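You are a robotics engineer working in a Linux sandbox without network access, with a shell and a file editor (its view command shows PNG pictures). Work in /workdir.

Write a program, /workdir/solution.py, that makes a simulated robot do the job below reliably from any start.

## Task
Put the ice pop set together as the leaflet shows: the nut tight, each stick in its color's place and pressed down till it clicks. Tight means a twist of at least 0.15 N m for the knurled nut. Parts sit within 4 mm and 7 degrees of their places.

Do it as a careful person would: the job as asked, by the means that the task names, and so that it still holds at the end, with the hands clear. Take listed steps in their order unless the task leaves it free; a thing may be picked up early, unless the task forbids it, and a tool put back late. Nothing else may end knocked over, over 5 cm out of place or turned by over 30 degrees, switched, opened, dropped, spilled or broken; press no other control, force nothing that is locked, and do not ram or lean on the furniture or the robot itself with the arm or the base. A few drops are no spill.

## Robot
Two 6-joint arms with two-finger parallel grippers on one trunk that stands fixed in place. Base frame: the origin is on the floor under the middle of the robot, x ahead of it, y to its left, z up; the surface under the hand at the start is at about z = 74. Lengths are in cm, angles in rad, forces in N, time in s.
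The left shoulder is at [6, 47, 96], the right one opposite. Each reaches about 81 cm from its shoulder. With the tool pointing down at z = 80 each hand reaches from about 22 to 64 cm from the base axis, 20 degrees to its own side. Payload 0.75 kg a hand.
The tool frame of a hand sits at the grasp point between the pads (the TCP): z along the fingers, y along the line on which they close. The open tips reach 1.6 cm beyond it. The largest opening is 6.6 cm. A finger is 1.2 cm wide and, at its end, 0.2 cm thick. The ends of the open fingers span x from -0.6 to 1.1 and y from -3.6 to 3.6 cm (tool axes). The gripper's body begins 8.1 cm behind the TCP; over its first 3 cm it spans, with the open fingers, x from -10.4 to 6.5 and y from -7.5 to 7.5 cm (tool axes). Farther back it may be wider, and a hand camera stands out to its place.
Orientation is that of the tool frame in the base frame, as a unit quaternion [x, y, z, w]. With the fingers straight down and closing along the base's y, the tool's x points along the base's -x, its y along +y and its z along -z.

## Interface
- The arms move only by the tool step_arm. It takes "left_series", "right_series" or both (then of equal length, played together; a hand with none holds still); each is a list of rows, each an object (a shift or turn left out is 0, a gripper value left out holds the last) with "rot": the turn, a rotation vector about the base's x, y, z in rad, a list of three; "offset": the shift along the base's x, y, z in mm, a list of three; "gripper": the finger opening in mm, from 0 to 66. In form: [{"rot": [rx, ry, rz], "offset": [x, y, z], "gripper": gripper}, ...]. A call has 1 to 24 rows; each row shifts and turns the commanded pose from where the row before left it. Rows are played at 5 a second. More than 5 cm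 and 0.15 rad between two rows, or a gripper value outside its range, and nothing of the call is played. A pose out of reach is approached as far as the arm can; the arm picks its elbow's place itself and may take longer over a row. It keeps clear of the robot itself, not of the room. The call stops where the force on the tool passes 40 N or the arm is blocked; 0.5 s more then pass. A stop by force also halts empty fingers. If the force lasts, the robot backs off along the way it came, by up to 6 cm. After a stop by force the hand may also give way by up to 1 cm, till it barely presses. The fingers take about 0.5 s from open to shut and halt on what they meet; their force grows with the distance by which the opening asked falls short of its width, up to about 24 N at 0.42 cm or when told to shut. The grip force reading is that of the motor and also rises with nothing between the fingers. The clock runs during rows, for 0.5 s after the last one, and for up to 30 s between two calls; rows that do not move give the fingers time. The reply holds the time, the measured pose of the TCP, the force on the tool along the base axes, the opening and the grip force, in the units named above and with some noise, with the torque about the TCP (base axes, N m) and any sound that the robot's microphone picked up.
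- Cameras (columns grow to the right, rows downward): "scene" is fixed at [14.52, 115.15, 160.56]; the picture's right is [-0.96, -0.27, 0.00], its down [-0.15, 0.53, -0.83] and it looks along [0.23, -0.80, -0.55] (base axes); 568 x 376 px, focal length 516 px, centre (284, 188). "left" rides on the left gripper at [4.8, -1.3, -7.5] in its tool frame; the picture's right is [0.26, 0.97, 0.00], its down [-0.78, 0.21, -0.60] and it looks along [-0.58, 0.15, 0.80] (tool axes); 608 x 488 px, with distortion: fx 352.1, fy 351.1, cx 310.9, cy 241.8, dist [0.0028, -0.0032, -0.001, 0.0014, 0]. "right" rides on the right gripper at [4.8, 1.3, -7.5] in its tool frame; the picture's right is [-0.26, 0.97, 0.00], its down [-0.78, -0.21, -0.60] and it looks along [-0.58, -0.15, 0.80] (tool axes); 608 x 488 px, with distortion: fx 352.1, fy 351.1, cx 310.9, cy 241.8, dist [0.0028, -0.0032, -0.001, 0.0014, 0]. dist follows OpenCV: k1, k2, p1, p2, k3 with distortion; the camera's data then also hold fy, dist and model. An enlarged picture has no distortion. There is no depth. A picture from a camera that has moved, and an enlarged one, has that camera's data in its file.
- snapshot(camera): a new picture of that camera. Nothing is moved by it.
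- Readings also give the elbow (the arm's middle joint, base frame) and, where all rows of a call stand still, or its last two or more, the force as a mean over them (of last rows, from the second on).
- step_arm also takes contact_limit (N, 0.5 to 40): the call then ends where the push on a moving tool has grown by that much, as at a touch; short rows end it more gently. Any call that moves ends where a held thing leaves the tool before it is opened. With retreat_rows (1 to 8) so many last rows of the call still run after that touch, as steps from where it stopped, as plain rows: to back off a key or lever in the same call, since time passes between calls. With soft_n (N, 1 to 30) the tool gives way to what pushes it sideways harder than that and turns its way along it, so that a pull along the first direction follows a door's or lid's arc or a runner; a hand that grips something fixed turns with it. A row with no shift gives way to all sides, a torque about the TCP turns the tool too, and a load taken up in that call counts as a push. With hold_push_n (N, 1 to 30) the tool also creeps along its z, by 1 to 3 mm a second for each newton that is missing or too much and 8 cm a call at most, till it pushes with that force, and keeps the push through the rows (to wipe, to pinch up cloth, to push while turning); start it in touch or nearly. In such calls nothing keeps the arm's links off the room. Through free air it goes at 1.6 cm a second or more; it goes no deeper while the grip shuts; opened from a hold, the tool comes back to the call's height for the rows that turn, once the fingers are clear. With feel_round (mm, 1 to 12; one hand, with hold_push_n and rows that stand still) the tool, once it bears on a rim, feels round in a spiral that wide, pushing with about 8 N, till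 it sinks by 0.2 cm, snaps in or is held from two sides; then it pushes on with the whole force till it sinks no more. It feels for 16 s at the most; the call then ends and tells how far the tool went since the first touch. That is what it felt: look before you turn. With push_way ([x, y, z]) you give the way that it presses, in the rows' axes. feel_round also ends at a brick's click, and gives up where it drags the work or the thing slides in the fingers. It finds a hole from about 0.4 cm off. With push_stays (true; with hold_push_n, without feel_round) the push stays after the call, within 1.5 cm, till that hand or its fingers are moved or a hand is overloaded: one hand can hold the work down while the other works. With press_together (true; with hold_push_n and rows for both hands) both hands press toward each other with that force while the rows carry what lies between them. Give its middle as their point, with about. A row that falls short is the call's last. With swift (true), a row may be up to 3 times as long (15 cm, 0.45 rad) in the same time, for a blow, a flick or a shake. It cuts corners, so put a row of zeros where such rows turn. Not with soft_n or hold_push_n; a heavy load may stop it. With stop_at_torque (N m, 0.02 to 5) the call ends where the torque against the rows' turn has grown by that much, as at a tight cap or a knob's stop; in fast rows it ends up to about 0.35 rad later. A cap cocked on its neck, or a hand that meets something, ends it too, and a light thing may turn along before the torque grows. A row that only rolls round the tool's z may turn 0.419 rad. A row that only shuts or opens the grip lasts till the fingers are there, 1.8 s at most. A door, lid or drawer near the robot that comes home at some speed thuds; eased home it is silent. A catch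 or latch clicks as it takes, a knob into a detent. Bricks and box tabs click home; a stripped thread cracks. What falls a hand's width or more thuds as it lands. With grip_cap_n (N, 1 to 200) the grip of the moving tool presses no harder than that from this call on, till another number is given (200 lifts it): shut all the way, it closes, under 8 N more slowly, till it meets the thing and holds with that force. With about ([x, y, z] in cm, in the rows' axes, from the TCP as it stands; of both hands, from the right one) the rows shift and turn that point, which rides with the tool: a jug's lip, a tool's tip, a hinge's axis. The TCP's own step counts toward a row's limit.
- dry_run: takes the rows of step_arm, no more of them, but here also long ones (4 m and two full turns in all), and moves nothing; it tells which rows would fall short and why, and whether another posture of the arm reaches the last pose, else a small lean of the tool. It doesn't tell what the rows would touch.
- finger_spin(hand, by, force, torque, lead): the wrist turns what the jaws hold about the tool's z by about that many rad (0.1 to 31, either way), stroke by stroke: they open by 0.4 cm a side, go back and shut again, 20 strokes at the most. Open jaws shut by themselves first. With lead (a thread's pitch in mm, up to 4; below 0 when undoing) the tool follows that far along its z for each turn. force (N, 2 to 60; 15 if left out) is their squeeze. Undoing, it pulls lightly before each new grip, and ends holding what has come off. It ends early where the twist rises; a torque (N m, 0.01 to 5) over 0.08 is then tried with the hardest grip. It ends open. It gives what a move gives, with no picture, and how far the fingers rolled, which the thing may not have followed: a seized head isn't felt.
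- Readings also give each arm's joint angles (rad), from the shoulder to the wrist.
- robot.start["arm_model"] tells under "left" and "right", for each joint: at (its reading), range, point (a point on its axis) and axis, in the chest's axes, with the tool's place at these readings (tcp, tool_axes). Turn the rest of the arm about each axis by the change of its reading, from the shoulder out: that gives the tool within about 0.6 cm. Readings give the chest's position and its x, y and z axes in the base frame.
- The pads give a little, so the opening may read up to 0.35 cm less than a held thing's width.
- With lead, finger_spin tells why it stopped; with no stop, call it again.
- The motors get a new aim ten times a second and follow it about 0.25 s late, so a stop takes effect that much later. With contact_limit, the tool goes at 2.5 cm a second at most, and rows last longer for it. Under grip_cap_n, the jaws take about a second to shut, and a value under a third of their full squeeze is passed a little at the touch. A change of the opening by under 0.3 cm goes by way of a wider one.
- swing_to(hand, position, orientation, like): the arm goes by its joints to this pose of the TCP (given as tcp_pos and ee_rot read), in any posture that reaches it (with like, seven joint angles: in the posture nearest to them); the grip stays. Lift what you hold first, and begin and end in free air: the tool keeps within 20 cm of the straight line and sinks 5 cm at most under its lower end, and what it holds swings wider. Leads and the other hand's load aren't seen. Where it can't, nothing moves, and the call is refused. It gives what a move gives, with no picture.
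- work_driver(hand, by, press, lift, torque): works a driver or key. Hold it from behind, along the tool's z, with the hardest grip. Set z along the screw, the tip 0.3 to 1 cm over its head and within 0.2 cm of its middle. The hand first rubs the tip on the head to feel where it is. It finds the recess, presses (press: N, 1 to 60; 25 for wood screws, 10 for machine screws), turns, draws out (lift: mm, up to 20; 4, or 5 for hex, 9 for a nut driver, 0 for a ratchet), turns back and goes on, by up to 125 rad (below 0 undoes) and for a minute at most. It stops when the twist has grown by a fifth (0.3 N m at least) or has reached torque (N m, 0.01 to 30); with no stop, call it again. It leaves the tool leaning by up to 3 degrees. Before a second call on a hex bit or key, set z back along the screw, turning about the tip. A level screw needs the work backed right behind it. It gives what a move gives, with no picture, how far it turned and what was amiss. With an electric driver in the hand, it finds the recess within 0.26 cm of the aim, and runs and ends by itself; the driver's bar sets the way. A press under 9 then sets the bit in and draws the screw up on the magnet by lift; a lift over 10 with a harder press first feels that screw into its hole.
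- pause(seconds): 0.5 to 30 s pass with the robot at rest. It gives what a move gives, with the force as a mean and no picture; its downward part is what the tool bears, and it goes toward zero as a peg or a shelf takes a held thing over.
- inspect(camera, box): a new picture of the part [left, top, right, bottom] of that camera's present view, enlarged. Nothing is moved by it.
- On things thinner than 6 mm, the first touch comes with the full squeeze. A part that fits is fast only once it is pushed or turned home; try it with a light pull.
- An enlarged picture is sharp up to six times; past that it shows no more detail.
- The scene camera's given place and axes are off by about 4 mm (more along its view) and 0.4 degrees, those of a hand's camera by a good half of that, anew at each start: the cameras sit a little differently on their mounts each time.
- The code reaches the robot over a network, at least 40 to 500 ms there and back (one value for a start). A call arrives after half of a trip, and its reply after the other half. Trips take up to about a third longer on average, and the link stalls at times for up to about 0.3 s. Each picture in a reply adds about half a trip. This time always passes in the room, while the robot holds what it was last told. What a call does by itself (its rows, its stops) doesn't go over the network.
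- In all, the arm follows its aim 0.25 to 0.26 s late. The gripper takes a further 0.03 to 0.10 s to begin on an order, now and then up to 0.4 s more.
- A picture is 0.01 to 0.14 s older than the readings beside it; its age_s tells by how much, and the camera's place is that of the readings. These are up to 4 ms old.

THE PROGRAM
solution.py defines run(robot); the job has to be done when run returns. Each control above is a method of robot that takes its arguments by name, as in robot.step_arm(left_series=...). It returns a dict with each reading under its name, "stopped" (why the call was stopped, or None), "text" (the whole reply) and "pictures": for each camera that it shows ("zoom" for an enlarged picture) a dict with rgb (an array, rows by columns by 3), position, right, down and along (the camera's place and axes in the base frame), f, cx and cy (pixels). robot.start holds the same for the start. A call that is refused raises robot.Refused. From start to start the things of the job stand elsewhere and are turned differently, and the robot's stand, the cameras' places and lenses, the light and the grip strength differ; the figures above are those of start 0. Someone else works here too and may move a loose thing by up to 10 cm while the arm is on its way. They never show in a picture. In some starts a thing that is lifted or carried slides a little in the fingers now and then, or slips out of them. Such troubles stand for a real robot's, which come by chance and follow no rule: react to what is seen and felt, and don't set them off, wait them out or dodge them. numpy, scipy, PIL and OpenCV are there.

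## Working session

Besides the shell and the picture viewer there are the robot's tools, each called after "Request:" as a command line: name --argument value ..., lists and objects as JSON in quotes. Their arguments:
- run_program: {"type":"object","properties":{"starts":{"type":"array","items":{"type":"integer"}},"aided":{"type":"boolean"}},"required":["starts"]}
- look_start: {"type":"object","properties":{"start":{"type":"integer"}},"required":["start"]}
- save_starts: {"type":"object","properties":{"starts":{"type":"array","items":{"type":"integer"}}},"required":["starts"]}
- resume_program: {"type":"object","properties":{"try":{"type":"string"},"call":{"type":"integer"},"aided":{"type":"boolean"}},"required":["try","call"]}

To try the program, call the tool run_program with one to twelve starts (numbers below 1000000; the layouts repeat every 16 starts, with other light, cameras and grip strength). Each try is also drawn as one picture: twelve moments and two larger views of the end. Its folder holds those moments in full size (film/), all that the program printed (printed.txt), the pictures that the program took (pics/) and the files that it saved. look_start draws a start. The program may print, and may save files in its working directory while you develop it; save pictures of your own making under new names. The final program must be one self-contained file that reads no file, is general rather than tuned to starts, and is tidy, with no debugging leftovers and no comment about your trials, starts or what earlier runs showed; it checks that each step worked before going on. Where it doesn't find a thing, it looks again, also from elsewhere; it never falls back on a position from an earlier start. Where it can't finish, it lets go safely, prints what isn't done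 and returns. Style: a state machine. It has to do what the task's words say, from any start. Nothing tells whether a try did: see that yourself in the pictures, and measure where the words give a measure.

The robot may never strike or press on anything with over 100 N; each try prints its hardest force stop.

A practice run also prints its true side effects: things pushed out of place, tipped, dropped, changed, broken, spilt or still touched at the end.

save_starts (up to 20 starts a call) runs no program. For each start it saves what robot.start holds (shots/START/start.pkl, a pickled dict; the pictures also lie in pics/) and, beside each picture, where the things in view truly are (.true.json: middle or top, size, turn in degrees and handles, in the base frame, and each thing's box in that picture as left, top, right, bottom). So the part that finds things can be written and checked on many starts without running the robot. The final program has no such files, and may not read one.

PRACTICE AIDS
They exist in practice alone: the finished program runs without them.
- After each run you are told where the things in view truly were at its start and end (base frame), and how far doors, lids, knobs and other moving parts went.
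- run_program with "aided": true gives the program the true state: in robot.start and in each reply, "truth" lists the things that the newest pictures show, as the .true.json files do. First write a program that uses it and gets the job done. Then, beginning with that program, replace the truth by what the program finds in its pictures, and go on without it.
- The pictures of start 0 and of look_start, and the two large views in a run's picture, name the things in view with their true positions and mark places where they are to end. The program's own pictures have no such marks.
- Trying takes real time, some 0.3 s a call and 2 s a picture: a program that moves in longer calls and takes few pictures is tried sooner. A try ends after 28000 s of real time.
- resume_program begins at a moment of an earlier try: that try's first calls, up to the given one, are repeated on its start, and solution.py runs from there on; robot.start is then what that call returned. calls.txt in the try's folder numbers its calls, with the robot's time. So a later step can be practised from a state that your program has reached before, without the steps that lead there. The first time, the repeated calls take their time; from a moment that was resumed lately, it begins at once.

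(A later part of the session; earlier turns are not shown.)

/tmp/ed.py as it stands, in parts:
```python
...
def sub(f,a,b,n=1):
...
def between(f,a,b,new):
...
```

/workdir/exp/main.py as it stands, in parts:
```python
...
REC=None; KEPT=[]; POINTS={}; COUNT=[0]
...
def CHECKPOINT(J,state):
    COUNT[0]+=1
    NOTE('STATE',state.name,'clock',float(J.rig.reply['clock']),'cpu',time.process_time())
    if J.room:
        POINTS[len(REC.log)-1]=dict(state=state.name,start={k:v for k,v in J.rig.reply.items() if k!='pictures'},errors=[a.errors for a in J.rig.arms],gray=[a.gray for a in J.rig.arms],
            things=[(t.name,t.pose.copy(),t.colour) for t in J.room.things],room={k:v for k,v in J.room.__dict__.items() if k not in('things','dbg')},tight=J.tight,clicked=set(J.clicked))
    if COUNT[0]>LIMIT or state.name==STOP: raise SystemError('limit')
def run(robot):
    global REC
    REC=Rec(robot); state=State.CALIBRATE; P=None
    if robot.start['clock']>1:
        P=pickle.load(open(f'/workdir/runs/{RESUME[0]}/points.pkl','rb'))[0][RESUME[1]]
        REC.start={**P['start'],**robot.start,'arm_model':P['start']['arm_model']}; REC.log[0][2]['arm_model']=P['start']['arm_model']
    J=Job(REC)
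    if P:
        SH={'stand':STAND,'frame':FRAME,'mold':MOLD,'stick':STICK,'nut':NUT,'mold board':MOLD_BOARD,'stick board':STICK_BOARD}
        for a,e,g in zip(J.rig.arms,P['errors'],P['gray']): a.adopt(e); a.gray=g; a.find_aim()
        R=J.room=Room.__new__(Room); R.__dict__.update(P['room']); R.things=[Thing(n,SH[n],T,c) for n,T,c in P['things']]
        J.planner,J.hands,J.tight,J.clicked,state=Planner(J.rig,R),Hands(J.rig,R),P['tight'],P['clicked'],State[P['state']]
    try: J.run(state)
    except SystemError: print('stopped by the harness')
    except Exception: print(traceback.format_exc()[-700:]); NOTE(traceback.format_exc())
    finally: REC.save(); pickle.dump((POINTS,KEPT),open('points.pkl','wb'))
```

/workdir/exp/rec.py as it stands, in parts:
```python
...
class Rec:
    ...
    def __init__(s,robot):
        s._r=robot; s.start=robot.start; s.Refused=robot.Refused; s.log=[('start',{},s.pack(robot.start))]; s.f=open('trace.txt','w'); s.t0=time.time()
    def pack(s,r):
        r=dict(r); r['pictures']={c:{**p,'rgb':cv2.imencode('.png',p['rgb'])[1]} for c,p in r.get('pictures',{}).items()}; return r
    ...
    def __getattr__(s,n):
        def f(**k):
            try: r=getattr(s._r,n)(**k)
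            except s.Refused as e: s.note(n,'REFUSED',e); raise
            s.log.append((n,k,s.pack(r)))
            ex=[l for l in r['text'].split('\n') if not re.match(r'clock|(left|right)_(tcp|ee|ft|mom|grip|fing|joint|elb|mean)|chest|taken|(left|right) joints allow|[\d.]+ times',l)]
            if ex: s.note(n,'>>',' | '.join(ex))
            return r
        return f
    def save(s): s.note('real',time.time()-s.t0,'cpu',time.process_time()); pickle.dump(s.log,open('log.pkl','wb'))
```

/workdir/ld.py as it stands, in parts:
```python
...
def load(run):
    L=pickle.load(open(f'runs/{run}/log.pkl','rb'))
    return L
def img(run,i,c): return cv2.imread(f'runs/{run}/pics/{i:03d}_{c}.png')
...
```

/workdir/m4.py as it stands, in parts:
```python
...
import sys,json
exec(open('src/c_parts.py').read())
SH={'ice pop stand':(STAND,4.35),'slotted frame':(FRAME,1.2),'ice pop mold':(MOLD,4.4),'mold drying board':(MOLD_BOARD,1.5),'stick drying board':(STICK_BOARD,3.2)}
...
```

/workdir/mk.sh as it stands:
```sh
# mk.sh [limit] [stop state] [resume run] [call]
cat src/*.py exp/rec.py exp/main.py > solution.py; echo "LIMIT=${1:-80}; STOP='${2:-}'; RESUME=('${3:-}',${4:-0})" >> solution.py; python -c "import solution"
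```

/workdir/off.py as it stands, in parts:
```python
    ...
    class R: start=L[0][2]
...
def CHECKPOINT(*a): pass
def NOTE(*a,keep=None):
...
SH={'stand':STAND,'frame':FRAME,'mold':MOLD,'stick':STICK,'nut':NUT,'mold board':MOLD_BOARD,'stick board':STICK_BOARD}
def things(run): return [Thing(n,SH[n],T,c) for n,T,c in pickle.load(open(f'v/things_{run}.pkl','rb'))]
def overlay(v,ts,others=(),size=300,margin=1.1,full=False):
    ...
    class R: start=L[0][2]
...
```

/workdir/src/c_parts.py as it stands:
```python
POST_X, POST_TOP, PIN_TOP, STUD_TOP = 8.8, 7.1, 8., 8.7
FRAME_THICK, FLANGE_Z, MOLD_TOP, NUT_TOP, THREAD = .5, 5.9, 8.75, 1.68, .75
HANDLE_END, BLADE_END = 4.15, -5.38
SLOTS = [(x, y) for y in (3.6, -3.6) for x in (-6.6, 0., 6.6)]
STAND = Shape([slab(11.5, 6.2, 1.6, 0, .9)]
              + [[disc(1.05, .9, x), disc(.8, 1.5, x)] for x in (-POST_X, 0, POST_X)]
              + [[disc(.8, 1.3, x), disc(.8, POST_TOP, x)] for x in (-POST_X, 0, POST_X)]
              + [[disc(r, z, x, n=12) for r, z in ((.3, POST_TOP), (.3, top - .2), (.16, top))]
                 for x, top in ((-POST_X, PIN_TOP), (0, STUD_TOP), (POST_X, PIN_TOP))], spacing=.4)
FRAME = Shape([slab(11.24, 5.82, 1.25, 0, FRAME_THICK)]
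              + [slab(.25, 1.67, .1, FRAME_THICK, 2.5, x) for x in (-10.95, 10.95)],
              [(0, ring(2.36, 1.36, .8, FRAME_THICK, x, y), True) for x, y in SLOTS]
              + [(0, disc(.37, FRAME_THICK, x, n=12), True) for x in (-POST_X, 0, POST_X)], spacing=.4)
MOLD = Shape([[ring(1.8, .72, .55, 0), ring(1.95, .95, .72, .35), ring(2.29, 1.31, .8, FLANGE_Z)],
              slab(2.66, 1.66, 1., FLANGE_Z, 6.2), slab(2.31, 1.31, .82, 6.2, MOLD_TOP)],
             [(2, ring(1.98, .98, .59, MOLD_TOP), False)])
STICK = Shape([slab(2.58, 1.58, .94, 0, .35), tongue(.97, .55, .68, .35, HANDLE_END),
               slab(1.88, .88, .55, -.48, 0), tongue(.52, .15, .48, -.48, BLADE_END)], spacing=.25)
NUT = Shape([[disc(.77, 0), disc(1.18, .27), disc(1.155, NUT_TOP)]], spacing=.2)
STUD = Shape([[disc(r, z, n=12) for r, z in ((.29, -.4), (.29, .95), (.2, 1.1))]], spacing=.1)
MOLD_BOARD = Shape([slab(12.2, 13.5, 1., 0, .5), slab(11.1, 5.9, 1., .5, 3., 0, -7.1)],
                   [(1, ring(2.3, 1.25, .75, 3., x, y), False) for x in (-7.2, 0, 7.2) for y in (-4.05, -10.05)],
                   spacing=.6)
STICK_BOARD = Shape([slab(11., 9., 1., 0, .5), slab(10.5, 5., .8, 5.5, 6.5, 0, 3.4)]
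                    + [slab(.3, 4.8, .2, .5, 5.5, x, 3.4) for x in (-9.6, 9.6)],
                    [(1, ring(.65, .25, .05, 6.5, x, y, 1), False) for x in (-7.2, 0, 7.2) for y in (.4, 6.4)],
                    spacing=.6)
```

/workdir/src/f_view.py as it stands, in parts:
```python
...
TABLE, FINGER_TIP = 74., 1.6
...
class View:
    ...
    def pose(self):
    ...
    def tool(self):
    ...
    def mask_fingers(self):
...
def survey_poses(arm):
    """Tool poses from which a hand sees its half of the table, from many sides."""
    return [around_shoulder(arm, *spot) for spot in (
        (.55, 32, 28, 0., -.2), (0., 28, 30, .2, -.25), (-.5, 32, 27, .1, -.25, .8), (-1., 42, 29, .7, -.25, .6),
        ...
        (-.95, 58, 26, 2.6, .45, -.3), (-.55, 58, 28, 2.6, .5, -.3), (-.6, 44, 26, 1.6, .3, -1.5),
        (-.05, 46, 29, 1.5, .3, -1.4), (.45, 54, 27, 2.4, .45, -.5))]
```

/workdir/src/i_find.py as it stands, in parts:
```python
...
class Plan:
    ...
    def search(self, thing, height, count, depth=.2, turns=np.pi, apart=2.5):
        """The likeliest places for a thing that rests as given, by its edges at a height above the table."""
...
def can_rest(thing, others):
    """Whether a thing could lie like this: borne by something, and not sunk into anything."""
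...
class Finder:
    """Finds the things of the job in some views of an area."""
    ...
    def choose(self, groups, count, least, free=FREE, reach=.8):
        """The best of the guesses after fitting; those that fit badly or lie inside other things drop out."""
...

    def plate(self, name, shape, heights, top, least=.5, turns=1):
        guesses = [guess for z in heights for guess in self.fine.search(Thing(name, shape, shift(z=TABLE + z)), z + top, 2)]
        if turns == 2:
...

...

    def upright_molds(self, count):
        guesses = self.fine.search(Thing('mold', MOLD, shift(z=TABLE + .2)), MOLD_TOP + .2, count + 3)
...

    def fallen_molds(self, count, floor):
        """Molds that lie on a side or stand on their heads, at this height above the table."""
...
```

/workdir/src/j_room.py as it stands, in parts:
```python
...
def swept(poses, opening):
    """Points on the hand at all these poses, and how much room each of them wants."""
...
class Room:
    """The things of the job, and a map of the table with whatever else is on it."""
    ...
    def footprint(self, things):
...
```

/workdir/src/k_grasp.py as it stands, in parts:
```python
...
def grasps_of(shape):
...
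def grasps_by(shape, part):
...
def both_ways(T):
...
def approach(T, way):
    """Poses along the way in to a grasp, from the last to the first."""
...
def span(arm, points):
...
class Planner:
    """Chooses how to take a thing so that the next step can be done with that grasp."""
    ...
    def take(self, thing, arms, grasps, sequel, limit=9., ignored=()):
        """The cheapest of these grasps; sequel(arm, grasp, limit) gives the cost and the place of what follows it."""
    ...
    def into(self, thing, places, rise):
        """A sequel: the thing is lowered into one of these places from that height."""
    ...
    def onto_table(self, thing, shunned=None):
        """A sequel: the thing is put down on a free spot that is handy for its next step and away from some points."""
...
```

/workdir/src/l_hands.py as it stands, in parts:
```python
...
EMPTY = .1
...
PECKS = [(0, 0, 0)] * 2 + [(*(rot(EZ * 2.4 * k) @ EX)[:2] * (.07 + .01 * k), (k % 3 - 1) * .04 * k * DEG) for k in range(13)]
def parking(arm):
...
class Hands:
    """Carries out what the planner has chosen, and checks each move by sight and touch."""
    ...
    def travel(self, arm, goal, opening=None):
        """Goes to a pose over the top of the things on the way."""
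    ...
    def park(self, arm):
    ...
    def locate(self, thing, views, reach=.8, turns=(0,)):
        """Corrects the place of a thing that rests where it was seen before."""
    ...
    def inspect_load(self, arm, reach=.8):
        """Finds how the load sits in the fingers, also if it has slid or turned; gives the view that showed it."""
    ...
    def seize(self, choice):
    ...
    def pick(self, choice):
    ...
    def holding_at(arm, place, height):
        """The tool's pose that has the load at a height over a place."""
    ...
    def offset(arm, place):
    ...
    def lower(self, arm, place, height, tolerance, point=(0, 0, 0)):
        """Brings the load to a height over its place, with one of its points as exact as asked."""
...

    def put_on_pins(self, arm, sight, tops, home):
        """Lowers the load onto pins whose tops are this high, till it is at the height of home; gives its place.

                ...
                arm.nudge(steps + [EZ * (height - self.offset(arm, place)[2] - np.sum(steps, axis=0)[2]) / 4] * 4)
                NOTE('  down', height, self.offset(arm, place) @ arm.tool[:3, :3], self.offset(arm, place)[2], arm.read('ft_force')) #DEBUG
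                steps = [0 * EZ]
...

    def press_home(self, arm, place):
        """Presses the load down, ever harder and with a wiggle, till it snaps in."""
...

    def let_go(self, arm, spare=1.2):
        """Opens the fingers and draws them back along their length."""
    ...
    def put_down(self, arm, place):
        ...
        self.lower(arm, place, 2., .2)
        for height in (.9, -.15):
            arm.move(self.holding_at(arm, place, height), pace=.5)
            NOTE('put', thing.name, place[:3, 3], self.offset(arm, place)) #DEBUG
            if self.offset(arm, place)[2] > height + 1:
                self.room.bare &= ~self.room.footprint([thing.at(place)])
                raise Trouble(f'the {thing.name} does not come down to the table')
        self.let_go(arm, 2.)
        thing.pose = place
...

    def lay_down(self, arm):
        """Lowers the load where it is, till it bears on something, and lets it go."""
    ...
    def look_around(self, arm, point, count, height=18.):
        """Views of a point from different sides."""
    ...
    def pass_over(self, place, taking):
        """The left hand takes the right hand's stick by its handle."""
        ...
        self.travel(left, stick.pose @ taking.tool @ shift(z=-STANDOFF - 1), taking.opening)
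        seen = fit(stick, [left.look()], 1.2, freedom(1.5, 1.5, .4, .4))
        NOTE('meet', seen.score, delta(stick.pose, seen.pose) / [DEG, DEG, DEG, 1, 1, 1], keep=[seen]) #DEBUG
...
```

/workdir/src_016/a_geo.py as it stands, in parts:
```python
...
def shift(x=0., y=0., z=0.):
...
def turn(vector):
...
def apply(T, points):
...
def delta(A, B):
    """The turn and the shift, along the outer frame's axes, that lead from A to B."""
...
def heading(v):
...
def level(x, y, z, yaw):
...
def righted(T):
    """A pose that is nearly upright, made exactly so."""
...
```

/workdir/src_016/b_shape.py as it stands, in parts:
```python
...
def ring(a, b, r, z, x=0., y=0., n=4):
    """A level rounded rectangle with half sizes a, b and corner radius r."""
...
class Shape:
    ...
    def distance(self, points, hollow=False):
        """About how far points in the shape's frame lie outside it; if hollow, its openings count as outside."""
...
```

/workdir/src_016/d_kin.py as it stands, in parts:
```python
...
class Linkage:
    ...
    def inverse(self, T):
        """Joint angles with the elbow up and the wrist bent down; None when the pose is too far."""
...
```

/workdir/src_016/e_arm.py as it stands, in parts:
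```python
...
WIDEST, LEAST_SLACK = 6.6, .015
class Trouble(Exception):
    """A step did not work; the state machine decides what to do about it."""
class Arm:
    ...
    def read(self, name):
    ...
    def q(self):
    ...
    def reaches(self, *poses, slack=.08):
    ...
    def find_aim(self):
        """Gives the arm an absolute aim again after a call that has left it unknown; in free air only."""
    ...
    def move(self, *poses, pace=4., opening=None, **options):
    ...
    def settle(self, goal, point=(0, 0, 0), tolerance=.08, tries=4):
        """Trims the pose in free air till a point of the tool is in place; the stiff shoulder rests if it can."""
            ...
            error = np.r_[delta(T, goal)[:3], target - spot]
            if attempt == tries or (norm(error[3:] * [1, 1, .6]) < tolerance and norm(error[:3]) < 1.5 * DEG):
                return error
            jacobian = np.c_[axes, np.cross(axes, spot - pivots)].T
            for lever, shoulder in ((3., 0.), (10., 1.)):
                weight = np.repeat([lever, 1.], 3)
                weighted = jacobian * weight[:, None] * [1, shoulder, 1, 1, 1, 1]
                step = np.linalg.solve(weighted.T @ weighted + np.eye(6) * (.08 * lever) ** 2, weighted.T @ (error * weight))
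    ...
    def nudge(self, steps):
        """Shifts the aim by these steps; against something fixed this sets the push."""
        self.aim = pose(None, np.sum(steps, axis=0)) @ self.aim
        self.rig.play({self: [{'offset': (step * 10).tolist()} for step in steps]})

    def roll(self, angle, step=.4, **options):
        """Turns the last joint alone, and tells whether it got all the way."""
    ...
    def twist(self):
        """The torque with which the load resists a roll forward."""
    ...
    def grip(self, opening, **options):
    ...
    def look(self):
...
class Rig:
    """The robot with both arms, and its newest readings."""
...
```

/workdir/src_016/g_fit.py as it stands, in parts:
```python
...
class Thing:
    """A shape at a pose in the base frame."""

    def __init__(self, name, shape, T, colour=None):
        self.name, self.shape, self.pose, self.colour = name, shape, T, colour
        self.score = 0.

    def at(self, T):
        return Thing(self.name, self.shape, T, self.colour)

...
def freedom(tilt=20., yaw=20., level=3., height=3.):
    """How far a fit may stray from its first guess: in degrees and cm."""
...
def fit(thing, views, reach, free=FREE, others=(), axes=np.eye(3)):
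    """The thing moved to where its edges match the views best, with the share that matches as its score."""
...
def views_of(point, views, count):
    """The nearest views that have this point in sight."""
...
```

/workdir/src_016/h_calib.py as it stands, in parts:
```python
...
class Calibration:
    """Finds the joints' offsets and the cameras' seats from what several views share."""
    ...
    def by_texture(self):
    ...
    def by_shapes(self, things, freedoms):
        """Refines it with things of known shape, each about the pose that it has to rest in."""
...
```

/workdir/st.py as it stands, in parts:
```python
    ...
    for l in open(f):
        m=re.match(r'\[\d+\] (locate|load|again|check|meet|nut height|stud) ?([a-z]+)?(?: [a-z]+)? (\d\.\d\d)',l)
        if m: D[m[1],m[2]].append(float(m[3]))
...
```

```bash
cd /workdir && export OMP_NUM_THREADS=1 && python - <<'E'
from ed import *
f='src/l_hands.py'
sub(f,"freedom(1.5, 1.5, .4, .4))","freedom(3, 3, .4, .4))")
between(f,"    def put_on_pins(","    def press_home(",'''    def put_on_pins(self, arm, sight, clear, stages):
        """Lowers the load onto pins from a clear height; if it lands on top, it is tried again a little to the side.

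        sight(view) tells the load's place. A stage is a height to aim for and one that the load has to pass.
        """
        hover = arm.tool
        for x, y, yaw in PECKS:
            place = sight(self.inspect_load(arm, .5))
            start = place @ level(x, y, clear, yaw)
            self.lower(arm, start, .55, .07)
            arm.move(self.holding_at(arm, start, 0), pace=.3)
            NOTE('peck', x, y, self.offset(arm, place) @ arm.tool[:3, :3]) #DEBUG
            trim, height = -.7 * self.offset(arm, start), clear
            for aim, mark in stages:
                arm.nudge([trim] + [EZ * (aim - height) / 4] * 4)
                NOTE('  down', aim, self.offset(arm, place) @ arm.tool[:3, :3], self.offset(arm, place)[2], arm.read('ft_force')) #DEBUG
                trim, height = 0 * trim, aim
                if self.offset(arm, place)[2] > mark:
                    break
            else:
                return place
            arm.move(shift(z=1.5) @ arm.tool, hover, pace=1.)
        raise Trouble(f'the {arm.held.name} does not go on')

''')
f='src/e_arm.py'
sub(f,"""            if attempt == tries or (norm(error[3:] * [1, 1, .6]) < tolerance and norm(error[:3]) < 1.5 * DEG):
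                return error
""","""            if attempt == tries or (norm(error[3:] * [1, 1, .6]) < tolerance and norm(error[:3]) < 1.5 * DEG):
                NOTE('settle off', error[3:]) if norm(error[3:]) > .35 else 0 #DEBUG
                return
            if attempt and norm(error[3:]) > 1.2:
                raise Trouble(f'the {self.side} hand is held back')
""")
sub(f,"""        self.aim = pose(None, np.sum(steps, axis=0)) @ self.aim
""","""        self.aim = pose(None, np.sum(steps, axis=0)) @ self.aim
""")
E
cat > src/m_job.py <<'E'
# ---------------------------------------------------------------- the state machine

State = enum.Enum('State', 'CALIBRATE SURVEY STAND FRAME NUT SCREW TIGHTEN MOLDS STICKS CHECK RECOVER LEAVE DONE')
LEAFLET = ('blue', 'purple', 'pink', 'pink', 'purple', 'blue')
STROKE, SNUG, TIGHT, FIRM_TWIST, WRIST_FRICTION = 5.4, .1, .15, .35, .1
# The heights above the table at which a part may have come to lie.
FLOORS = (0., 2.7, 7.3, 10.5)
MOST_TROUBLES, MOST_STEPS = 12, 150


def cheapest(choices):
    return min(choices, key=lambda choice: choice.cost, default=NO_CHOICE)


def sits(thing, seat, proud=.4):
    """Whether a thing is in this seat, either way round, or no more than so far above it."""
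    off = inv(seat) @ thing.pose
    return (norm(off[:2, 3]) < .5 and abs(off[2, 3]) < proud and off[2, 2] > .98
            and (abs(off[0, 0]) > .98 or thing.shape is NUT))


def nearest_way(T, wanted):
    return min(both_ways(T), key=lambda way: norm(delta(way, wanted)[:3]))


class Job:
    """Each state is a method that does one step and gives the next state."""

    def __init__(self, robot):
        self.rig = Rig(robot)
        self.left, self.right = self.rig.arms
        self.room = self.planner = self.hands = None
        self.done, self.pressed_again, self.troubles = set(), set(), collections.Counter()

    def run(self, state=State.CALIBRATE):
        for step in itertools.count():
            if state is State.DONE:
                return
            if step == MOST_STEPS:
                state = State.LEAVE
            CHECKPOINT(self, state) #DEBUG
            try:
                state = getattr(self, state.name.lower())()
            except Exception as trouble:
                print(f'{state.name}: {trouble}')
                NOTE('TROUBLE', trouble if isinstance(trouble, Trouble) else traceback.format_exc()) #DEBUG
                self.troubles[state] += 1
                if state is State.LEAVE:
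                    state = State.LEAVE if self.troubles[state] < 3 else State.DONE
                elif self.troubles.total() > MOST_TROUBLES:
                    state = State.LEAVE
                else:
                    state = State.RECOVER if self.room else State.CALIBRATE

    # ------------------------------------------------ what is where

    def all(self, shape):
        return [thing for thing in self.room.things if thing.shape is shape]

    def the(self, shape):
        if not self.all(shape):
            raise Trouble(f'the {NAMES[shape]} has not been found')
        return self.all(shape)[0]

    def seat(self, shape, slot=None):
        height = {FRAME: 0, NUT: FRAME_THICK, MOLD: FRAME_THICK - FLANGE_Z, STICK: FRAME_THICK - FLANGE_Z + MOLD_TOP}
        return self.the(STAND).pose @ shift(*((0, 0) if slot is None else SLOTS[slot]), POST_TOP + height[shape])

    def seated(self, shape, slot=None):
        """The part that is in its place, be it fast or not yet."""
        return next((thing for thing in self.all(shape) if sits(thing, self.seat(shape, slot), .3 if shape is FRAME else 1.)
                     and thing.colour in (None, LEAFLET[slot or 0])), None)

    def assembled(self):
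        parts = [self.the(STAND), self.seated(FRAME), self.seated(NUT)]
        parts += [self.seated(shape, slot) for shape in (MOLD, STICK) for slot in range(len(SLOTS))]
        return [part for part in parts if part and part is not self.left.held]

    def loose(self, shape):
        assembled = self.assembled()
        return [thing for thing in self.all(shape) if thing not in assembled]

    def locate_set(self, views):
        """Corrects the place of the stand and of all that is on it."""
        parts = self.assembled()
        leader = self.the(FRAME if self.seated(FRAME) in parts else STAND)
        on_leader = [inv(leader.pose) @ part.pose for part in parts]
        self.hands.locate(leader, views, turns=[0] + [sign * k * 5 * DEG for k in range(1, 19) for sign in (-1, 1)])
        placed = righted(leader.pose)
        for part, T in zip(parts, on_leader):
            part.pose = placed @ T

    def survey_views(self):
        """Views of the whole table; each survey takes them from other places than the one before."""
        views, lap = [], self.troubles.total()
        aside = shift(*rot(EZ * 2.4 * lap) @ EX * 3 * bool(lap))
        for arm in self.rig.arms:
            if not arm.aim_known:
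                arm.find_aim()
            arm.move(parking(arm), opening=WIDEST)
        for arm in self.rig.arms:
            for T in survey_poses(arm):
                varied = aside @ T @ turn(EZ * .25 * np.sin(2. * lap))
                arm.move(varied if arm.reaches(varied) else T, pace=4.8)
                views.append(arm.look())
            arm.move(parking(arm))
        return views

    def find_set(self, views):
        """The stand and the parts that are done, wherever they have been moved together."""
        frame = next((part for part in self.done if part.shape is FRAME), None)
        found = frame and Finder(views).plate(FRAME, [POST_TOP], FRAME_THICK, .35, riders=[
            part.at(inv(frame.pose) @ part.pose) for part in self.done - {frame}])
        if not found:
            self.done.clear()
            return []
        change = nearest_way(righted(found[0].pose), frame.pose) @ inv(frame.pose)
        parts = [self.the(STAND), *self.done]
        for part in parts:
            part.pose = change @ part.pose
        return parts

    def take_stock(self, views, expected):
        """Checks the things that were known, searches for all others and maps the table."""
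        known = self.find_set(views)
        for thing in [thing for thing in expected if thing not in known]:
            seen = fit(thing, views_of(thing.middle, views, 10), .5, freedom(tilt=3, height=.3), [t for t in expected if t is not thing])
            NOTE('stock', thing.name, seen.score, seen.in_view) if seen.score < .6 else 0 #DEBUG
            if seen.score > .5 and (thing.shape.radius > 10 or can_rest(seen, known)):
                thing.pose = seen.pose
                known.append(thing)
        finder = Finder(views, known)

        def lacking(shape, count=1, colour=None):
            return count - sum(thing.shape is shape and thing.colour == colour for thing in finder.known)

        if lacking(STAND):
            finder.stand()
        if lacking(FRAME):
            finder.frame()
        if lacking(MOLD, 6):
            finder.upright_molds(lacking(MOLD, 6))
        for board in (MOLD_BOARD, STICK_BOARD):
            if lacking(board):
                finder.board(board)
        Room(views, finder.known)
        for colour in sorted(set(LEAFLET)):
            if lacking(STICK, 2, colour):
                finder.sticks(colour, lacking(STICK, 2, colour))
        for floor in FLOORS:
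            if lacking(NUT):
                finder.nut(floor)
            if lacking(MOLD, 6):
                finder.fallen_molds(lacking(MOLD, 6), floor)
        self.room = Room(views, sorted(finder.known, key=lambda thing: -thing.shape.radius))
        self.planner, self.hands = Planner(self.rig, self.room), Hands(self.rig, self.room)
        NOTE('things', len(finder.known)) #DEBUG

    def shift_aside(self, things, shunned=None, depth=2):
        """Lays one of these things where it is handier, or else one that is in its way; tells whether it did."""
        small = [thing for shape in (MOLD, STICK, NUT) for thing in self.loose(shape)]
        for (grasps, limit), ignored in itertools.product(((grasps_of, 13.), (skew_grasps_of, 40.)), ([], small)[:depth]):
            choice = cheapest(self.planner.take(thing, self.rig.arms, grasps(thing.shape),
                                                self.planner.onto_table(thing, shunned), limit, ignored) for thing in things)
            if choice.thing and not ignored:
                self.hands.pick(choice)
                self.hands.put_down(choice.arm, choice.place)
                return True
            if choice.thing:
                points, wanted = swept(approach(choice.thing.pose @ choice.grasp.tool, choice.way_in), choice.grasp.opening)
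                in_the_way = [thing for thing in small if thing is not choice.thing
                              and (thing.shape.distance(apply(inv(thing.pose), points)) < wanted).any()]
                if self.shift_aside(in_the_way, points, depth - 1):
                    return True
        return False

    def make_handy(self, shape):
        self.the(shape)
        if not self.shift_aside(self.loose(shape)):
            raise Trouble(f'no loose {NAMES[shape]} can be taken')

    # ------------------------------------------------ states

    def calibrate(self):
        """Looks the table over, and learns from these pictures how the joints and the cameras truly sit."""
        views = self.survey_views()
        calibration = Calibration(views, self.rig.arms)
        calibration.by_texture()
        finder = Finder(views)
        plates = finder.stand() + finder.frame()
        molds = finder.upright_molds(6)
        plates += finder.board(STICK_BOARD)
        for thing in plates + molds:
            x, y, z = thing.pose[:3, 3]
            thing.pose = level(x, y, z if thing in molds else TABLE + 1.95 * (thing.shape is FRAME), heading(thing.pose[:, 0]))
        calibration.by_shapes(plates + molds, [freedom(tilt=.03, height=.5 if t in molds else .01) for t in plates + molds])
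        for view in views:
            view.mask_fingers()
        self.take_stock(views, [])
        return State.STAND

    def survey(self):
        self.take_stock(self.survey_views(), self.room.things)
        return State.STAND

    def stand(self):
        """Sets the stand where the left hand can work on it from straight above."""
        stand, arm = self.the(STAND), self.left
        if abs(span(arm, stand.middle) - EASY_SPAN) < 11 or self.seated(FRAME):
            return State.FRAME
        haul = self.planner.haul(stand, arm, LIFTING_SPAN - self.troubles[State.STAND])
        track = np.vstack([apply(stand.pose, ring(11.5 + t, 6.2 + t, 1.6, 0)) + haul * t / 1.5 for t in (0, 1.5 * haul.any())])
        track = spatial.Delaunay(track[:, :2])
        in_the_way = [thing for shape in (MOLD, STICK, NUT) for thing in self.all(shape)
                      if track.find_simplex(apply(thing.pose, shape.cloud)[:, :2]).max() >= 0]
        if self.shift_aside(in_the_way, self.room.cells[track.find_simplex(self.room.cells) >= 0]):
            return State.STAND
        choice = self.planner.take(stand, [arm], grasps_of(STAND), self.planner.onto_table(stand), 20.)
        if not choice.thing:
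            raise Trouble('the stand cannot be taken')
        self.hands.seize(choice)
        NOTE('haul', haul, span(arm, stand.middle)) #DEBUG
        if haul.any():
            arm.move(pose(None, haul + EZ * .5) @ arm.tool, pace=1.)
        arm.move(shift(z=4) @ arm.tool, pace=1.)
        self.hands.inspect_load(arm)
        self.hands.put_down(arm, choice.place)
        return State.STAND

    def frame(self):
        frame, arm = self.the(FRAME), self.left
        if self.seated(FRAME):
            self.done.add(frame)
            return State.NUT
        choice = self.planner.take(frame, [arm], grasps_by(FRAME, 'middle'), self.planner.into(frame, [self.seat(FRAME)], 5), 15.)
        if not choice.thing:
            self.make_handy(FRAME)
            return State.FRAME
        views = []
        for back in (7., 0.):
            self.hands.travel(arm, shift(z=5) @ choice.place @ choice.grasp.tool @ shift(x=back), WIDEST)
            views.append(arm.look())

        def sight(*views):
            self.locate_set(views)
            return nearest_way(self.seat(FRAME), choice.place)

        place = sight(*views)
        self.hands.pick(choice)
        self.hands.travel(arm, self.hands.holding_at(arm, place, 4))
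        place = self.hands.put_on_pins(arm, sight, STUD_TOP - POST_TOP + .35, [(.85, 1.2), (-.3, .25)])
        self.hands.let_go(arm)
        frame.pose = place
        self.locate_set([arm.look()])
        return State.FRAME

    def over_stud(self, wrist):
        """The nut's seat, turned so that the left hand holds the nut there with its last joint at this angle."""
        seat = self.seat(NUT)
        return seat @ turn(EZ * (self.left.link.inverse(seat @ BY_TOP.tool)[5] - wrist))

    def sight_stud(self, view):
        self.locate_set([view])
        stud = fit(Thing(STUD, self.over_stud(-STROKE / 2)), [view], .25, freedom(.1, .1, .1, .03), self.all(NUT) + self.all(FRAME))
        NOTE('stud', stud.score, (stud.pose - self.seat(NUT))[:3, 3]) #DEBUG
        return stud.pose

    def nut(self):
        nut, arm = self.the(NUT), self.left
        if self.seated(NUT):
            return State.MOLDS if nut in self.done else State.SCREW
        nut.pose = righted(nut.pose)
        choice = self.planner.take(nut, [arm], grasps_by(NUT, 'top'), lambda *_: (0, self.seat(NUT)))
        if not choice.thing:
            self.make_handy(NUT)
            return State.NUT
        self.hands.pick(choice)
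        arm.in_hand = arm.in_hand @ choice.grasp.tool @ inv(BY_TOP.tool)
        self.hands.travel(arm, self.hands.holding_at(arm, self.over_stud(-STROKE / 2), 5.5))
        place = self.hands.put_on_pins(arm, self.sight_stud, STUD_TOP - POST_TOP - FRAME_THICK + .35, [(.35, .7)])
        arm.roll(STROKE, stop_at_torque=SNUG)
        NOTE('nut started', self.hands.offset(arm, place), arm.read('ft_force'), arm.twist) #DEBUG
        self.hands.let_go(arm)
        nut.pose = shift(z=.5) @ place
        return State.SCREW

    def take_nut(self, wrist):
        """Takes the nut on its stud, with the last joint at this angle."""
        arm = self.left
        if norm(arm.tool[:3, 3] - self.the(NUT).middle) > 2:
            self.hands.travel(arm, self.over_stud(wrist) @ BY_TOP.tool @ shift(z=-3), BY_TOP.opening)
        self.locate_set([arm.look()])
        goal = self.over_stud(wrist) @ BY_TOP.tool
        if norm(delta(goal, arm.tool)[3:]) > .5:
            arm.move(goal, pace=1.)
        arm.settle(goal, tolerance=.1)
        if abs(arm.grip(0) - BY_TOP.width) > .3:
            raise Trouble('the nut is not on its stud')

    def screw(self):
        """Runs the nut down stroke by stroke; a light push keeps the stand from turning along."""
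        arm = self.left
        for _ in range(12):
            self.take_nut(-STROKE / 2)
            arm.nudge([-EZ * .4] * 2)
            free = arm.roll(STROKE, stop_at_torque=SNUG)
            NOTE('stroke', free, arm.q[5], (arm.tool - self.seat(NUT))[:3, 3], arm.read('ft_force'), arm.twist) #DEBUG
            if not free:
                self.hands.let_go(arm)
                return State.TIGHTEN
            arm.nudge([EZ * .8])
            arm.grip(BY_TOP.opening)
            arm.roll(-STROKE)
        raise Trouble('the nut does not run down')

    def tighten(self):
        """Sees that the nut is down on the frame, and turns it in small steps till it takes a firm twist."""
        arm, nut = self.left, self.the(NUT)
        views = [arm.look()]
        self.locate_set(views)
        seen = max((fit(nut.at(shift(z=z) @ self.seat(NUT)), views, .3, freedom(.1, 1, .02, .3)) for z in (0, .4, .8)),
                   key=lambda thing: thing.score)
        NOTE('nut height', seen.score, delta(self.seat(NUT), seen.pose)[3:], keep=[seen]) #DEBUG
        if seen.score < .3:
            raise Trouble('the nut is not on its stud')
        nut.pose, twists = seen.pose, [0]
        if not sits(nut, self.seat(NUT), .3):
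            return State.SCREW
        self.take_nut(-1.)
        arm.nudge([-EZ * .4] * 3)
        while len(twists) < 40 and np.mean(twists[-2:]) < FIRM_TWIST:
            arm.roll(.03 if twists[-1] > TIGHT else .07)
            twists.append(arm.twist)
        NOTE('tighten', np.array(twists), arm.read('ft_force')) #DEBUG
        arm.roll(-.03)
        arm.nudge([EZ * 1.2])
        self.hands.let_go(arm)
        if np.mean(sorted(twists)[-3:]) < TIGHT + WRIST_FRICTION:
            return State.SCREW
        self.done.add(nut)
        return State.MOLDS

    def bring_over(self, place, height):
        """Carries the left hand's load over a place in the set, looks at both and gives the corrected place."""
        arm, on_stand = self.left, inv(self.the(STAND).pose) @ place
        if height:
            self.hands.travel(arm, self.hands.holding_at(arm, place, height))
        self.locate_set([self.hands.inspect_load(arm)])
        return self.the(STAND).pose @ on_stand

    def molds(self):
        arm, choice = self.left, NO_CHOICE
        self.done.update(part for part in self.assembled() if part.shape is MOLD)
        seats = [self.seat(MOLD, slot) for slot in range(len(SLOTS)) if not self.seated(MOLD, slot)]
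        if not seats:
            return State.STICKS
        for mold in self.loose(MOLD):
            choice = cheapest([choice, self.planner.take(mold, [arm], grasps_by(MOLD, 'neck'),
                                                         self.planner.into(mold, seats, 10), min(choice.cost, 9.))])
        if not choice.thing:
            self.make_handy(MOLD)
            return State.MOLDS
        self.hands.pick(choice)
        place = choice.place
        for _ in range(3):
            place = self.bring_over(place, 10)
            self.hands.lower(arm, place, 7., .2)
            if self.hands.sink(arm, place, 4.5, 2.):
                self.hands.lower(arm, place, 2., .1, EZ * FLANGE_Z)
                if self.hands.sink(arm, place, -.1):
                    self.hands.let_go(arm, 1.)
                    choice.thing.pose = place
                    self.hands.locate(choice.thing, [arm.look()], reach=.4)
                    choice.thing.pose = place
                    return State.MOLDS
        raise Trouble('the mold does not go into its slot')

    def sticks(self):
        arm, choice = self.left, NO_CHOICE
        waiting = [slot for slot in range(len(SLOTS)) if self.seated(STICK, slot) not in self.done]
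        if not waiting:
            return State.CHECK
        for slot in waiting:
            if self.seated(STICK, slot):
                return self.press_again(slot)

        def into_mold(stick):
            return self.planner.into(stick, [self.seat(STICK, slot) for slot in waiting if LEAFLET[slot] == stick.colour], 7)

        for stick in self.loose(STICK):
            for hand, grasps, sequel in ((arm, grasps_by(STICK, 'handle'), into_mold(stick)),
                                         (self.right, grasps_of(STICK), self.planner.hand_over)):
                choice = cheapest([choice, self.planner.take(stick, [hand], grasps, sequel, min(choice.cost, 9.))])
        if not choice.thing:
            self.make_handy(STICK)
            return State.STICKS
        stick, place = choice.thing, choice.place
        self.hands.pick(choice)
        if choice.arm is not arm:
            self.hands.pass_over(*choice.place)
            _, place = into_mold(stick)(arm, BY_HANDLE._replace(tool=inv(arm.in_hand)), np.inf)
            if place is None:
                raise Trouble('the mold is out of reach')
        place, snaps = self.bring_over(place, 7), self.rig.snaps
        self.hands.lower(arm, place, 6., .2, EZ * BLADE_END)
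        for _ in range(4):
            self.hands.lower(arm, place, 1., .07)
            self.hands.press_home(arm, place)
            if self.rig.snaps > snaps:
                self.hands.let_go(arm)
                stick.pose = place
                self.done.add(stick)
                return State.STICKS
            arm.move(shift(z=2.5) @ arm.tool, pace=1.)
            place = self.bring_over(place, 0)
        raise Trouble('the stick does not click')

    def press_again(self, slot):
        """Presses on a stick that stands in its mold but may not be home."""
        stick = self.seated(STICK, slot)
        place = nearest_way(self.seat(STICK, slot), stick.pose)
        choice = self.planner.take(stick, [self.left], grasps_by(STICK, 'handle'), self.planner.into(stick, [place], 0))
        if not choice.thing:
            raise Trouble('the stick cannot be taken')
        self.hands.seize(choice)
        try:
            self.hands.press_home(self.left, place)
        finally:
            self.hands.let_go(self.left)
        stick.pose = place
        self.done.add(stick)
        return State.STICKS

    def check(self):
        """Looks the finished set over from all sides."""
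        views = self.hands.look_around(self.left, self.the(NUT).middle, 4, 21.)
        self.locate_set(views)
        self.checks += 1
        for part in self.assembled()[2:]:
            seen = fit(part, views, .6, freedom(3, 3, .3, .3), self.room.but(part))
            NOTE('check', part.name, seen.score, seen.in_view, delta(part.pose, seen.pose) / [DEG, DEG, DEG, 1, 1, 1]) #DEBUG
            if seen.score < (.15 if part.shape is MOLD else .4):
                self.done.discard(part)
                raise Trouble(f'a {part.name} has left its place')
            if part.shape is STICK and not sits(seen, part.pose, .25):
                self.done.discard(part)
        return State.STICKS if self.lacks() and self.checks < 3 else State.LEAVE

    def lacks(self):
        """What is not done, in words."""
        count = collections.Counter(part.shape for part in self.done)
        return [words.format(wanted - count[shape]) for shape, wanted, words in (
            (FRAME, 1, 'the frame is not on the stand'), (NUT, 1, 'the nut is not tight'),
            (MOLD, 6, '{} of the molds not in the frame'), (STICK, 6, '{} of the sticks not pressed home')) if count[shape] < wanted]

    def recover(self):
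        """Empties and parks both hands, so that the table can be looked over anew."""
        self.empty_hands(self.troubles[State.RECOVER] % 3 < 2)
        return State.SURVEY

    def leave(self):
        if self.room:
            self.empty_hands(not self.troubles[State.LEAVE])
        return State.DONE

    def empty_hands(self, by_plan):
        """Parks the hands; a load is put down first, on a spot chosen for it or else right below."""
        for arm in self.rig.arms:
            if arm.held and (arm.grip(0) < EMPTY or (arm is self.left and arm.held is self.right.held)):
                arm.held = None
            if not arm.held:
                if norm(arm.tool[:3, 3] - parking(arm)[:3, 3]) > 4:
                    self.hands.let_go(arm, .6)
                self.hands.park(arm)
        for arm in self.rig.arms:
            if arm.held and by_plan:
                grasp = Grasp(inv(arm.in_hand), arm.opening, min(arm.opening + 1.2, WIDEST), 0, None)
                _, place = self.planner.onto_table(arm.held)(arm, grasp, np.inf)
                self.hands.put_down(arm, arm.taken_from if place is None else place)
            elif arm.held:
                self.hands.lay_down(arm)
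            self.hands.park(arm)


def run(robot):
    job = Job(robot)
    job.run()
    print('Not done: ' + '; '.join(job.lacks()) if job.lacks() else 'The ice pop set is put together.')
E
python - <<'E'
from ed import *
import re
sub('src/m_job.py',"self.done, self.pressed_again, self.troubles = set(), set(), collections.Counter()","self.done, self.troubles, self.checks = set(), collections.Counter(), 0")
sub('src/g_fit.py',"""    def __init__(self, name, shape, T, colour=None):
        self.name, self.shape, self.pose, self.colour = name, shape, T, colour
        self.score = 0.
""","""    def __init__(self, shape, T, colour=None):
        self.name, self.shape, self.pose, self.colour = NAMES[shape], shape, T, colour
        self.score = self.in_view = 0.
""")
sub('src/g_fit.py',"Thing(self.name, self.shape,","Thing(self.shape,")
s=open('src/c_parts.py').read().rstrip()+"""
NAMES = {STAND: 'stand', FRAME: 'frame', MOLD: 'mold', STICK: 'stick', NUT: 'nut', STUD: 'stud',
         MOLD_BOARD: 'mold board', STICK_BOARD: 'stick board'}


"""
s=s.replace("NUT_TOP, THREAD = .5, 5.9, 8.75, 1.68, .75","NUT_TOP = .5, 5.9, 8.75, 1.68")
open('src/c_parts.py','w').write(s)
f='src/i_find.py'
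s=open(f).read(); s=re.sub(r"Thing\('\w+', ","Thing(",s); open(f,'w').write(s)
between(f,"    def plate(self","    def upright_molds",'''    def plate(self, shape, heights, top, least=.5, turns=1):
        """A flat thing at one of these heights above the table, found by the edges of its top face."""
        guesses = [guess for z in heights for guess in self.fine.search(Thing(shape, shift(z=TABLE + z)), z + top, 2)]
        if turns == 2:
            middle = shape.point[np.abs(shape.point[:, 2] - top) < .1].mean(0)
            guesses += [g.at(g.pose @ pose(rot(EZ * np.pi), middle) @ pose(None, -middle)) for g in guesses]
        return self.choose([[guess] for guess in guesses], 1, least, freedom(tilt=1, height=.3))

    def stand(self):
        return self.plate(STAND, [0], .8)

    def frame(self):
        return self.plate(FRAME, [2], FRAME_THICK) or self.plate(FRAME, [0, 1, 3, POST_TOP, PIN_TOP], FRAME_THICK)

    def board(self, shape):
        return self.plate(shape, [0], 2 * shape.half[2], .35, 2)

''')
sub('src/m_job.py',"""Finder(views).plate(FRAME, [POST_TOP], FRAME_THICK, .35, riders=[
            part.at(inv(frame.pose) @ part.pose) for part in self.done - {frame}])""","Finder(views).plate(FRAME, [POST_TOP], FRAME_THICK, .35)")
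f='src/l_hands.py'
sub(f,"""        for height in (.9, -.15):
            arm.move(self.holding_at(arm, place, height), pace=.5)
            NOTE('put', thing.name, place[:3, 3], self.offset(arm, place)) #DEBUG
            if self.offset(arm, place)[2] > height + 1:
                self.room.bare &= ~self.room.footprint([thing.at(place)])
                raise Trouble(f'the {thing.name} does not come down to the table')
""","""        if not self.sink(arm, place, .9, -.15):
            self.room.bare &= ~self.room.footprint([thing.at(place)])
            raise Trouble(f'the {thing.name} does not come down to the table')
""")
sub(f,"    def put_on_pins(",'''    def sink(self, arm, place, *heights):
        """Lowers the load gently through these heights over its place; tells whether it met nothing on the way."""
        for height in heights:
            arm.move(self.holding_at(arm, place, height), pace=.6)
            NOTE('sink', arm.held.name, height, self.offset(arm, place)) #DEBUG
            if self.offset(arm, place)[2] > height + .9:
                return False
        return True

    def put_on_pins(''')
sub('src/f_view.py',"(.45, 54, 27, 2.4, .45, -.5))]","(.45, 54, 27, 2.4, .45, -.5), (-.6, 45, 28, .2, .2))]")
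for f in ('off.py','exp/main.py'):
    s=open(f).read(); s=s.replace("Thing(n,SH[n],","Thing(SH[n],"); open(f,'w').write(s)
sub('exp/main.py',"tight=J.tight,clicked=set(J.clicked))","done=[t in J.done for t in J.room.things])")
sub('exp/main.py',"J.planner,J.hands,J.tight,J.clicked,state=Planner(J.rig,R),Hands(J.rig,R),P['tight'],P['clicked'],State[P['state']]","J.planner,J.hands,J.done,state=Planner(J.rig,R),Hands(J.rig,R),{t for t,d in zip(R.things,P.get('done',[])) if d},State[P['state']]")
sub('exp/main.py',"    try: J.run(state)\n    except SystemError","    try: J.run(state); print('lacks',J.lacks()); NOTE('END',J.lacks())\n    except SystemError")
sub('exp/main.py',"    if COUNT[0]>LIMIT","        pickle.dump((POINTS,KEPT),open('points.pkl','wb'))\n    if COUNT[0]>LIMIT")
sub('exp/main.py',"; REC.log[0][2]['arm_model']=P['start']['arm_model']","")
sub('exp/main.py',"'cpu',time.process_time())","'cpu',time.process_time(),'MB',__import__('resource').getrusage(0).ru_maxrss>>10)")
sub('exp/rec.py',"s.log=[('start',{},s.pack(robot.start))];","s.log=[]; s.out=open('log.pkl','wb'); s.add(('start',{},s.pack(robot.start)));")
sub('exp/rec.py',"s.log.append((n,k,s.pack(r)))","s.add((n,k,s.pack(r)))")
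sub('exp/rec.py',"    def pack(","    def add(s,e): s.log.append(0); pickle.dump(e,s.out); s.out.flush()\n    def pack(")
sub('exp/rec.py',"; pickle.dump(s.log,open('log.pkl','wb'))","")
sub('exp/rec.py',"|chest|taken|","|chest|taken|stops so far|")
sub('ld.py',"""    L=pickle.load(open(f'runs/{run}/log.pkl','rb'))
    return L""","""    f=open(f'runs/{run}/log.pkl','rb'); L=pickle.load(f)
    if isinstance(L,list): return L
    L=[L]
    try:
        while 1: L.append(pickle.load(f))
    except EOFError: return L""")
E
sh mk.sh 70; python --version; cat t13.py; cat r13.sh; grep -n "Thing(" src/*.py | grep "'"
```

```text
Python 3.13.15
# offline run of the state machine on a perfect kinematic robot; perception is stubbed out
from off import *
import off
class Mock:
    class Refused(Exception): pass
    def __init__(s,start): s.start=start
def mock_job(run):
    L=load(run); J=Job(Mock(L[0][2])); g=J.rig; del L
    e,_=pickle.load(open(f'v/cal_{run}.pkl','rb'))
    for a,x in zip(g.arms,e): a.adopt(x)
    R=Room.__new__(Room); R.__dict__.update(pickle.load(open(f'v/room_{run}.pkl','rb'))); R.things=things(run)
    J.room=R; J.planner=Planner(g,R); J.hands=H=Hands(g,R); J.calls=0
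    def setq(a,q):
        j=np.zeros(7); j[JOINTS]=(q-a.errors[:6])*a.link.signs; g.reply[a.side+'_joint angles']=j
    for a in g.arms:
        setq(a,a.link.inverse(parking(a)))
        def move(*poses,pace=4.,opening=None,a=a,**k):
            worst=9
            for q in a.route(poses,min(pace,2)):
                T=a.link.forward(q)
                if pace>2.5:
                    held=[x.held for x in g.arms]
                    pp,ww=swept([T],opening or a.opening); dd=R.distances(pp,R.but(*held))-ww/2
                    if dd.min()<worst: worst=dd.min(); at=pp[dd.argmin()]
                    if a.held and T[2,3]>TABLE+12: worst=min(worst,R.distances(apply(T@a.in_hand,a.held.shape.cloud),R.but(*held)).min())
                    o=g.left if a is g.right else g.right
                    d=spatial.distance.cdist(apply(T,hand_points(round(a.opening,1))[0]),apply(o.tool,H.bulk(o) if 0 else hand_points(round(o.opening,1))[0])).min()
                    if d<2.5: print('      HANDS NEAR %.1f'%d)
            if worst<0: print('      near miss %.1f'%worst,a.side,a.held and a.held.name,T[:3,3],'at',at)
            setq(a,q); J.calls+=1
            if opening is not None: g.reply[a.side+'_gripper_width']=opening
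            return {'text':'click twist','stopped':None}
        a.move=move; a.settle=lambda *x,**k: np.zeros(6); a.look=lambda: None
        def grip(o,a=a): g.reply[a.side+'_gripper_width']=o or J.width; return a.opening
        a.grip=grip
    co=H.close_on
    def close_on(a,t,gr,w): J.width=gr.width; co(a,t,gr,w)
    H.close_on=close_on
    g.call=lambda *a,**k: {'text':'click twist','stopped':None}
    H.locate=lambda *a,**k: None
    def il(a,*x): a.held.pose=a.tool@a.in_hand
    H.inspect_load=il
    def f(t,*a,**k): t=t.at(t.pose); t.score=1; return t
    off.fit=f
    J.screw=lambda: (setattr(J,'tight',True),setattr(J.the(NUT),'pose',J.seat(NUT)),State.MOLDS)[2]; J.check=lambda: (print('   ok'),State.DONE)[1]; J.recover=lambda: State.DONE; H.press_home=lambda *a: True
    n=[0]
    def cp(*a):
        n[0]+=1
        if n[0]>34: raise SystemError
    off.CHECKPOINT=cp
    return J
def note(*a,keep=None):
    if a[0] in('seize','put','haul','TROUBLE'): print('  %.0fs'%(time.process_time()-t0),*[('%.1f'%x if isinstance(x,float) else np.round(x,1) if isinstance(x,np.ndarray) else x) for x in a if x is not None])
off.NOTE=note
if __name__=='__main__':
  for s in map(int,sys.argv[1:]):
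    print('start',s); J=mock_job(f'01{int(s>7)}_start{s}'); t0=time.process_time(); 
    try: J.run(State.STAND)
    except SystemError: print('   LOOP')
export OMP_NUM_THREADS=1; (timeout 500 python t13.py $1 > v/o1 2>&1 & timeout 500 python t13.py $2 > v/o2 2>&1; wait); cat v/o1 v/o2 | grep -v "cost [01]\.[0-9] \|haul \[0. 0. 0.\|put stand" | sed 's/\[0.  0.  3.5\]//' | awk '/^start/{n=0} {if(n++<12 || /LOOP|ok|TROUBLE/)print}'
```

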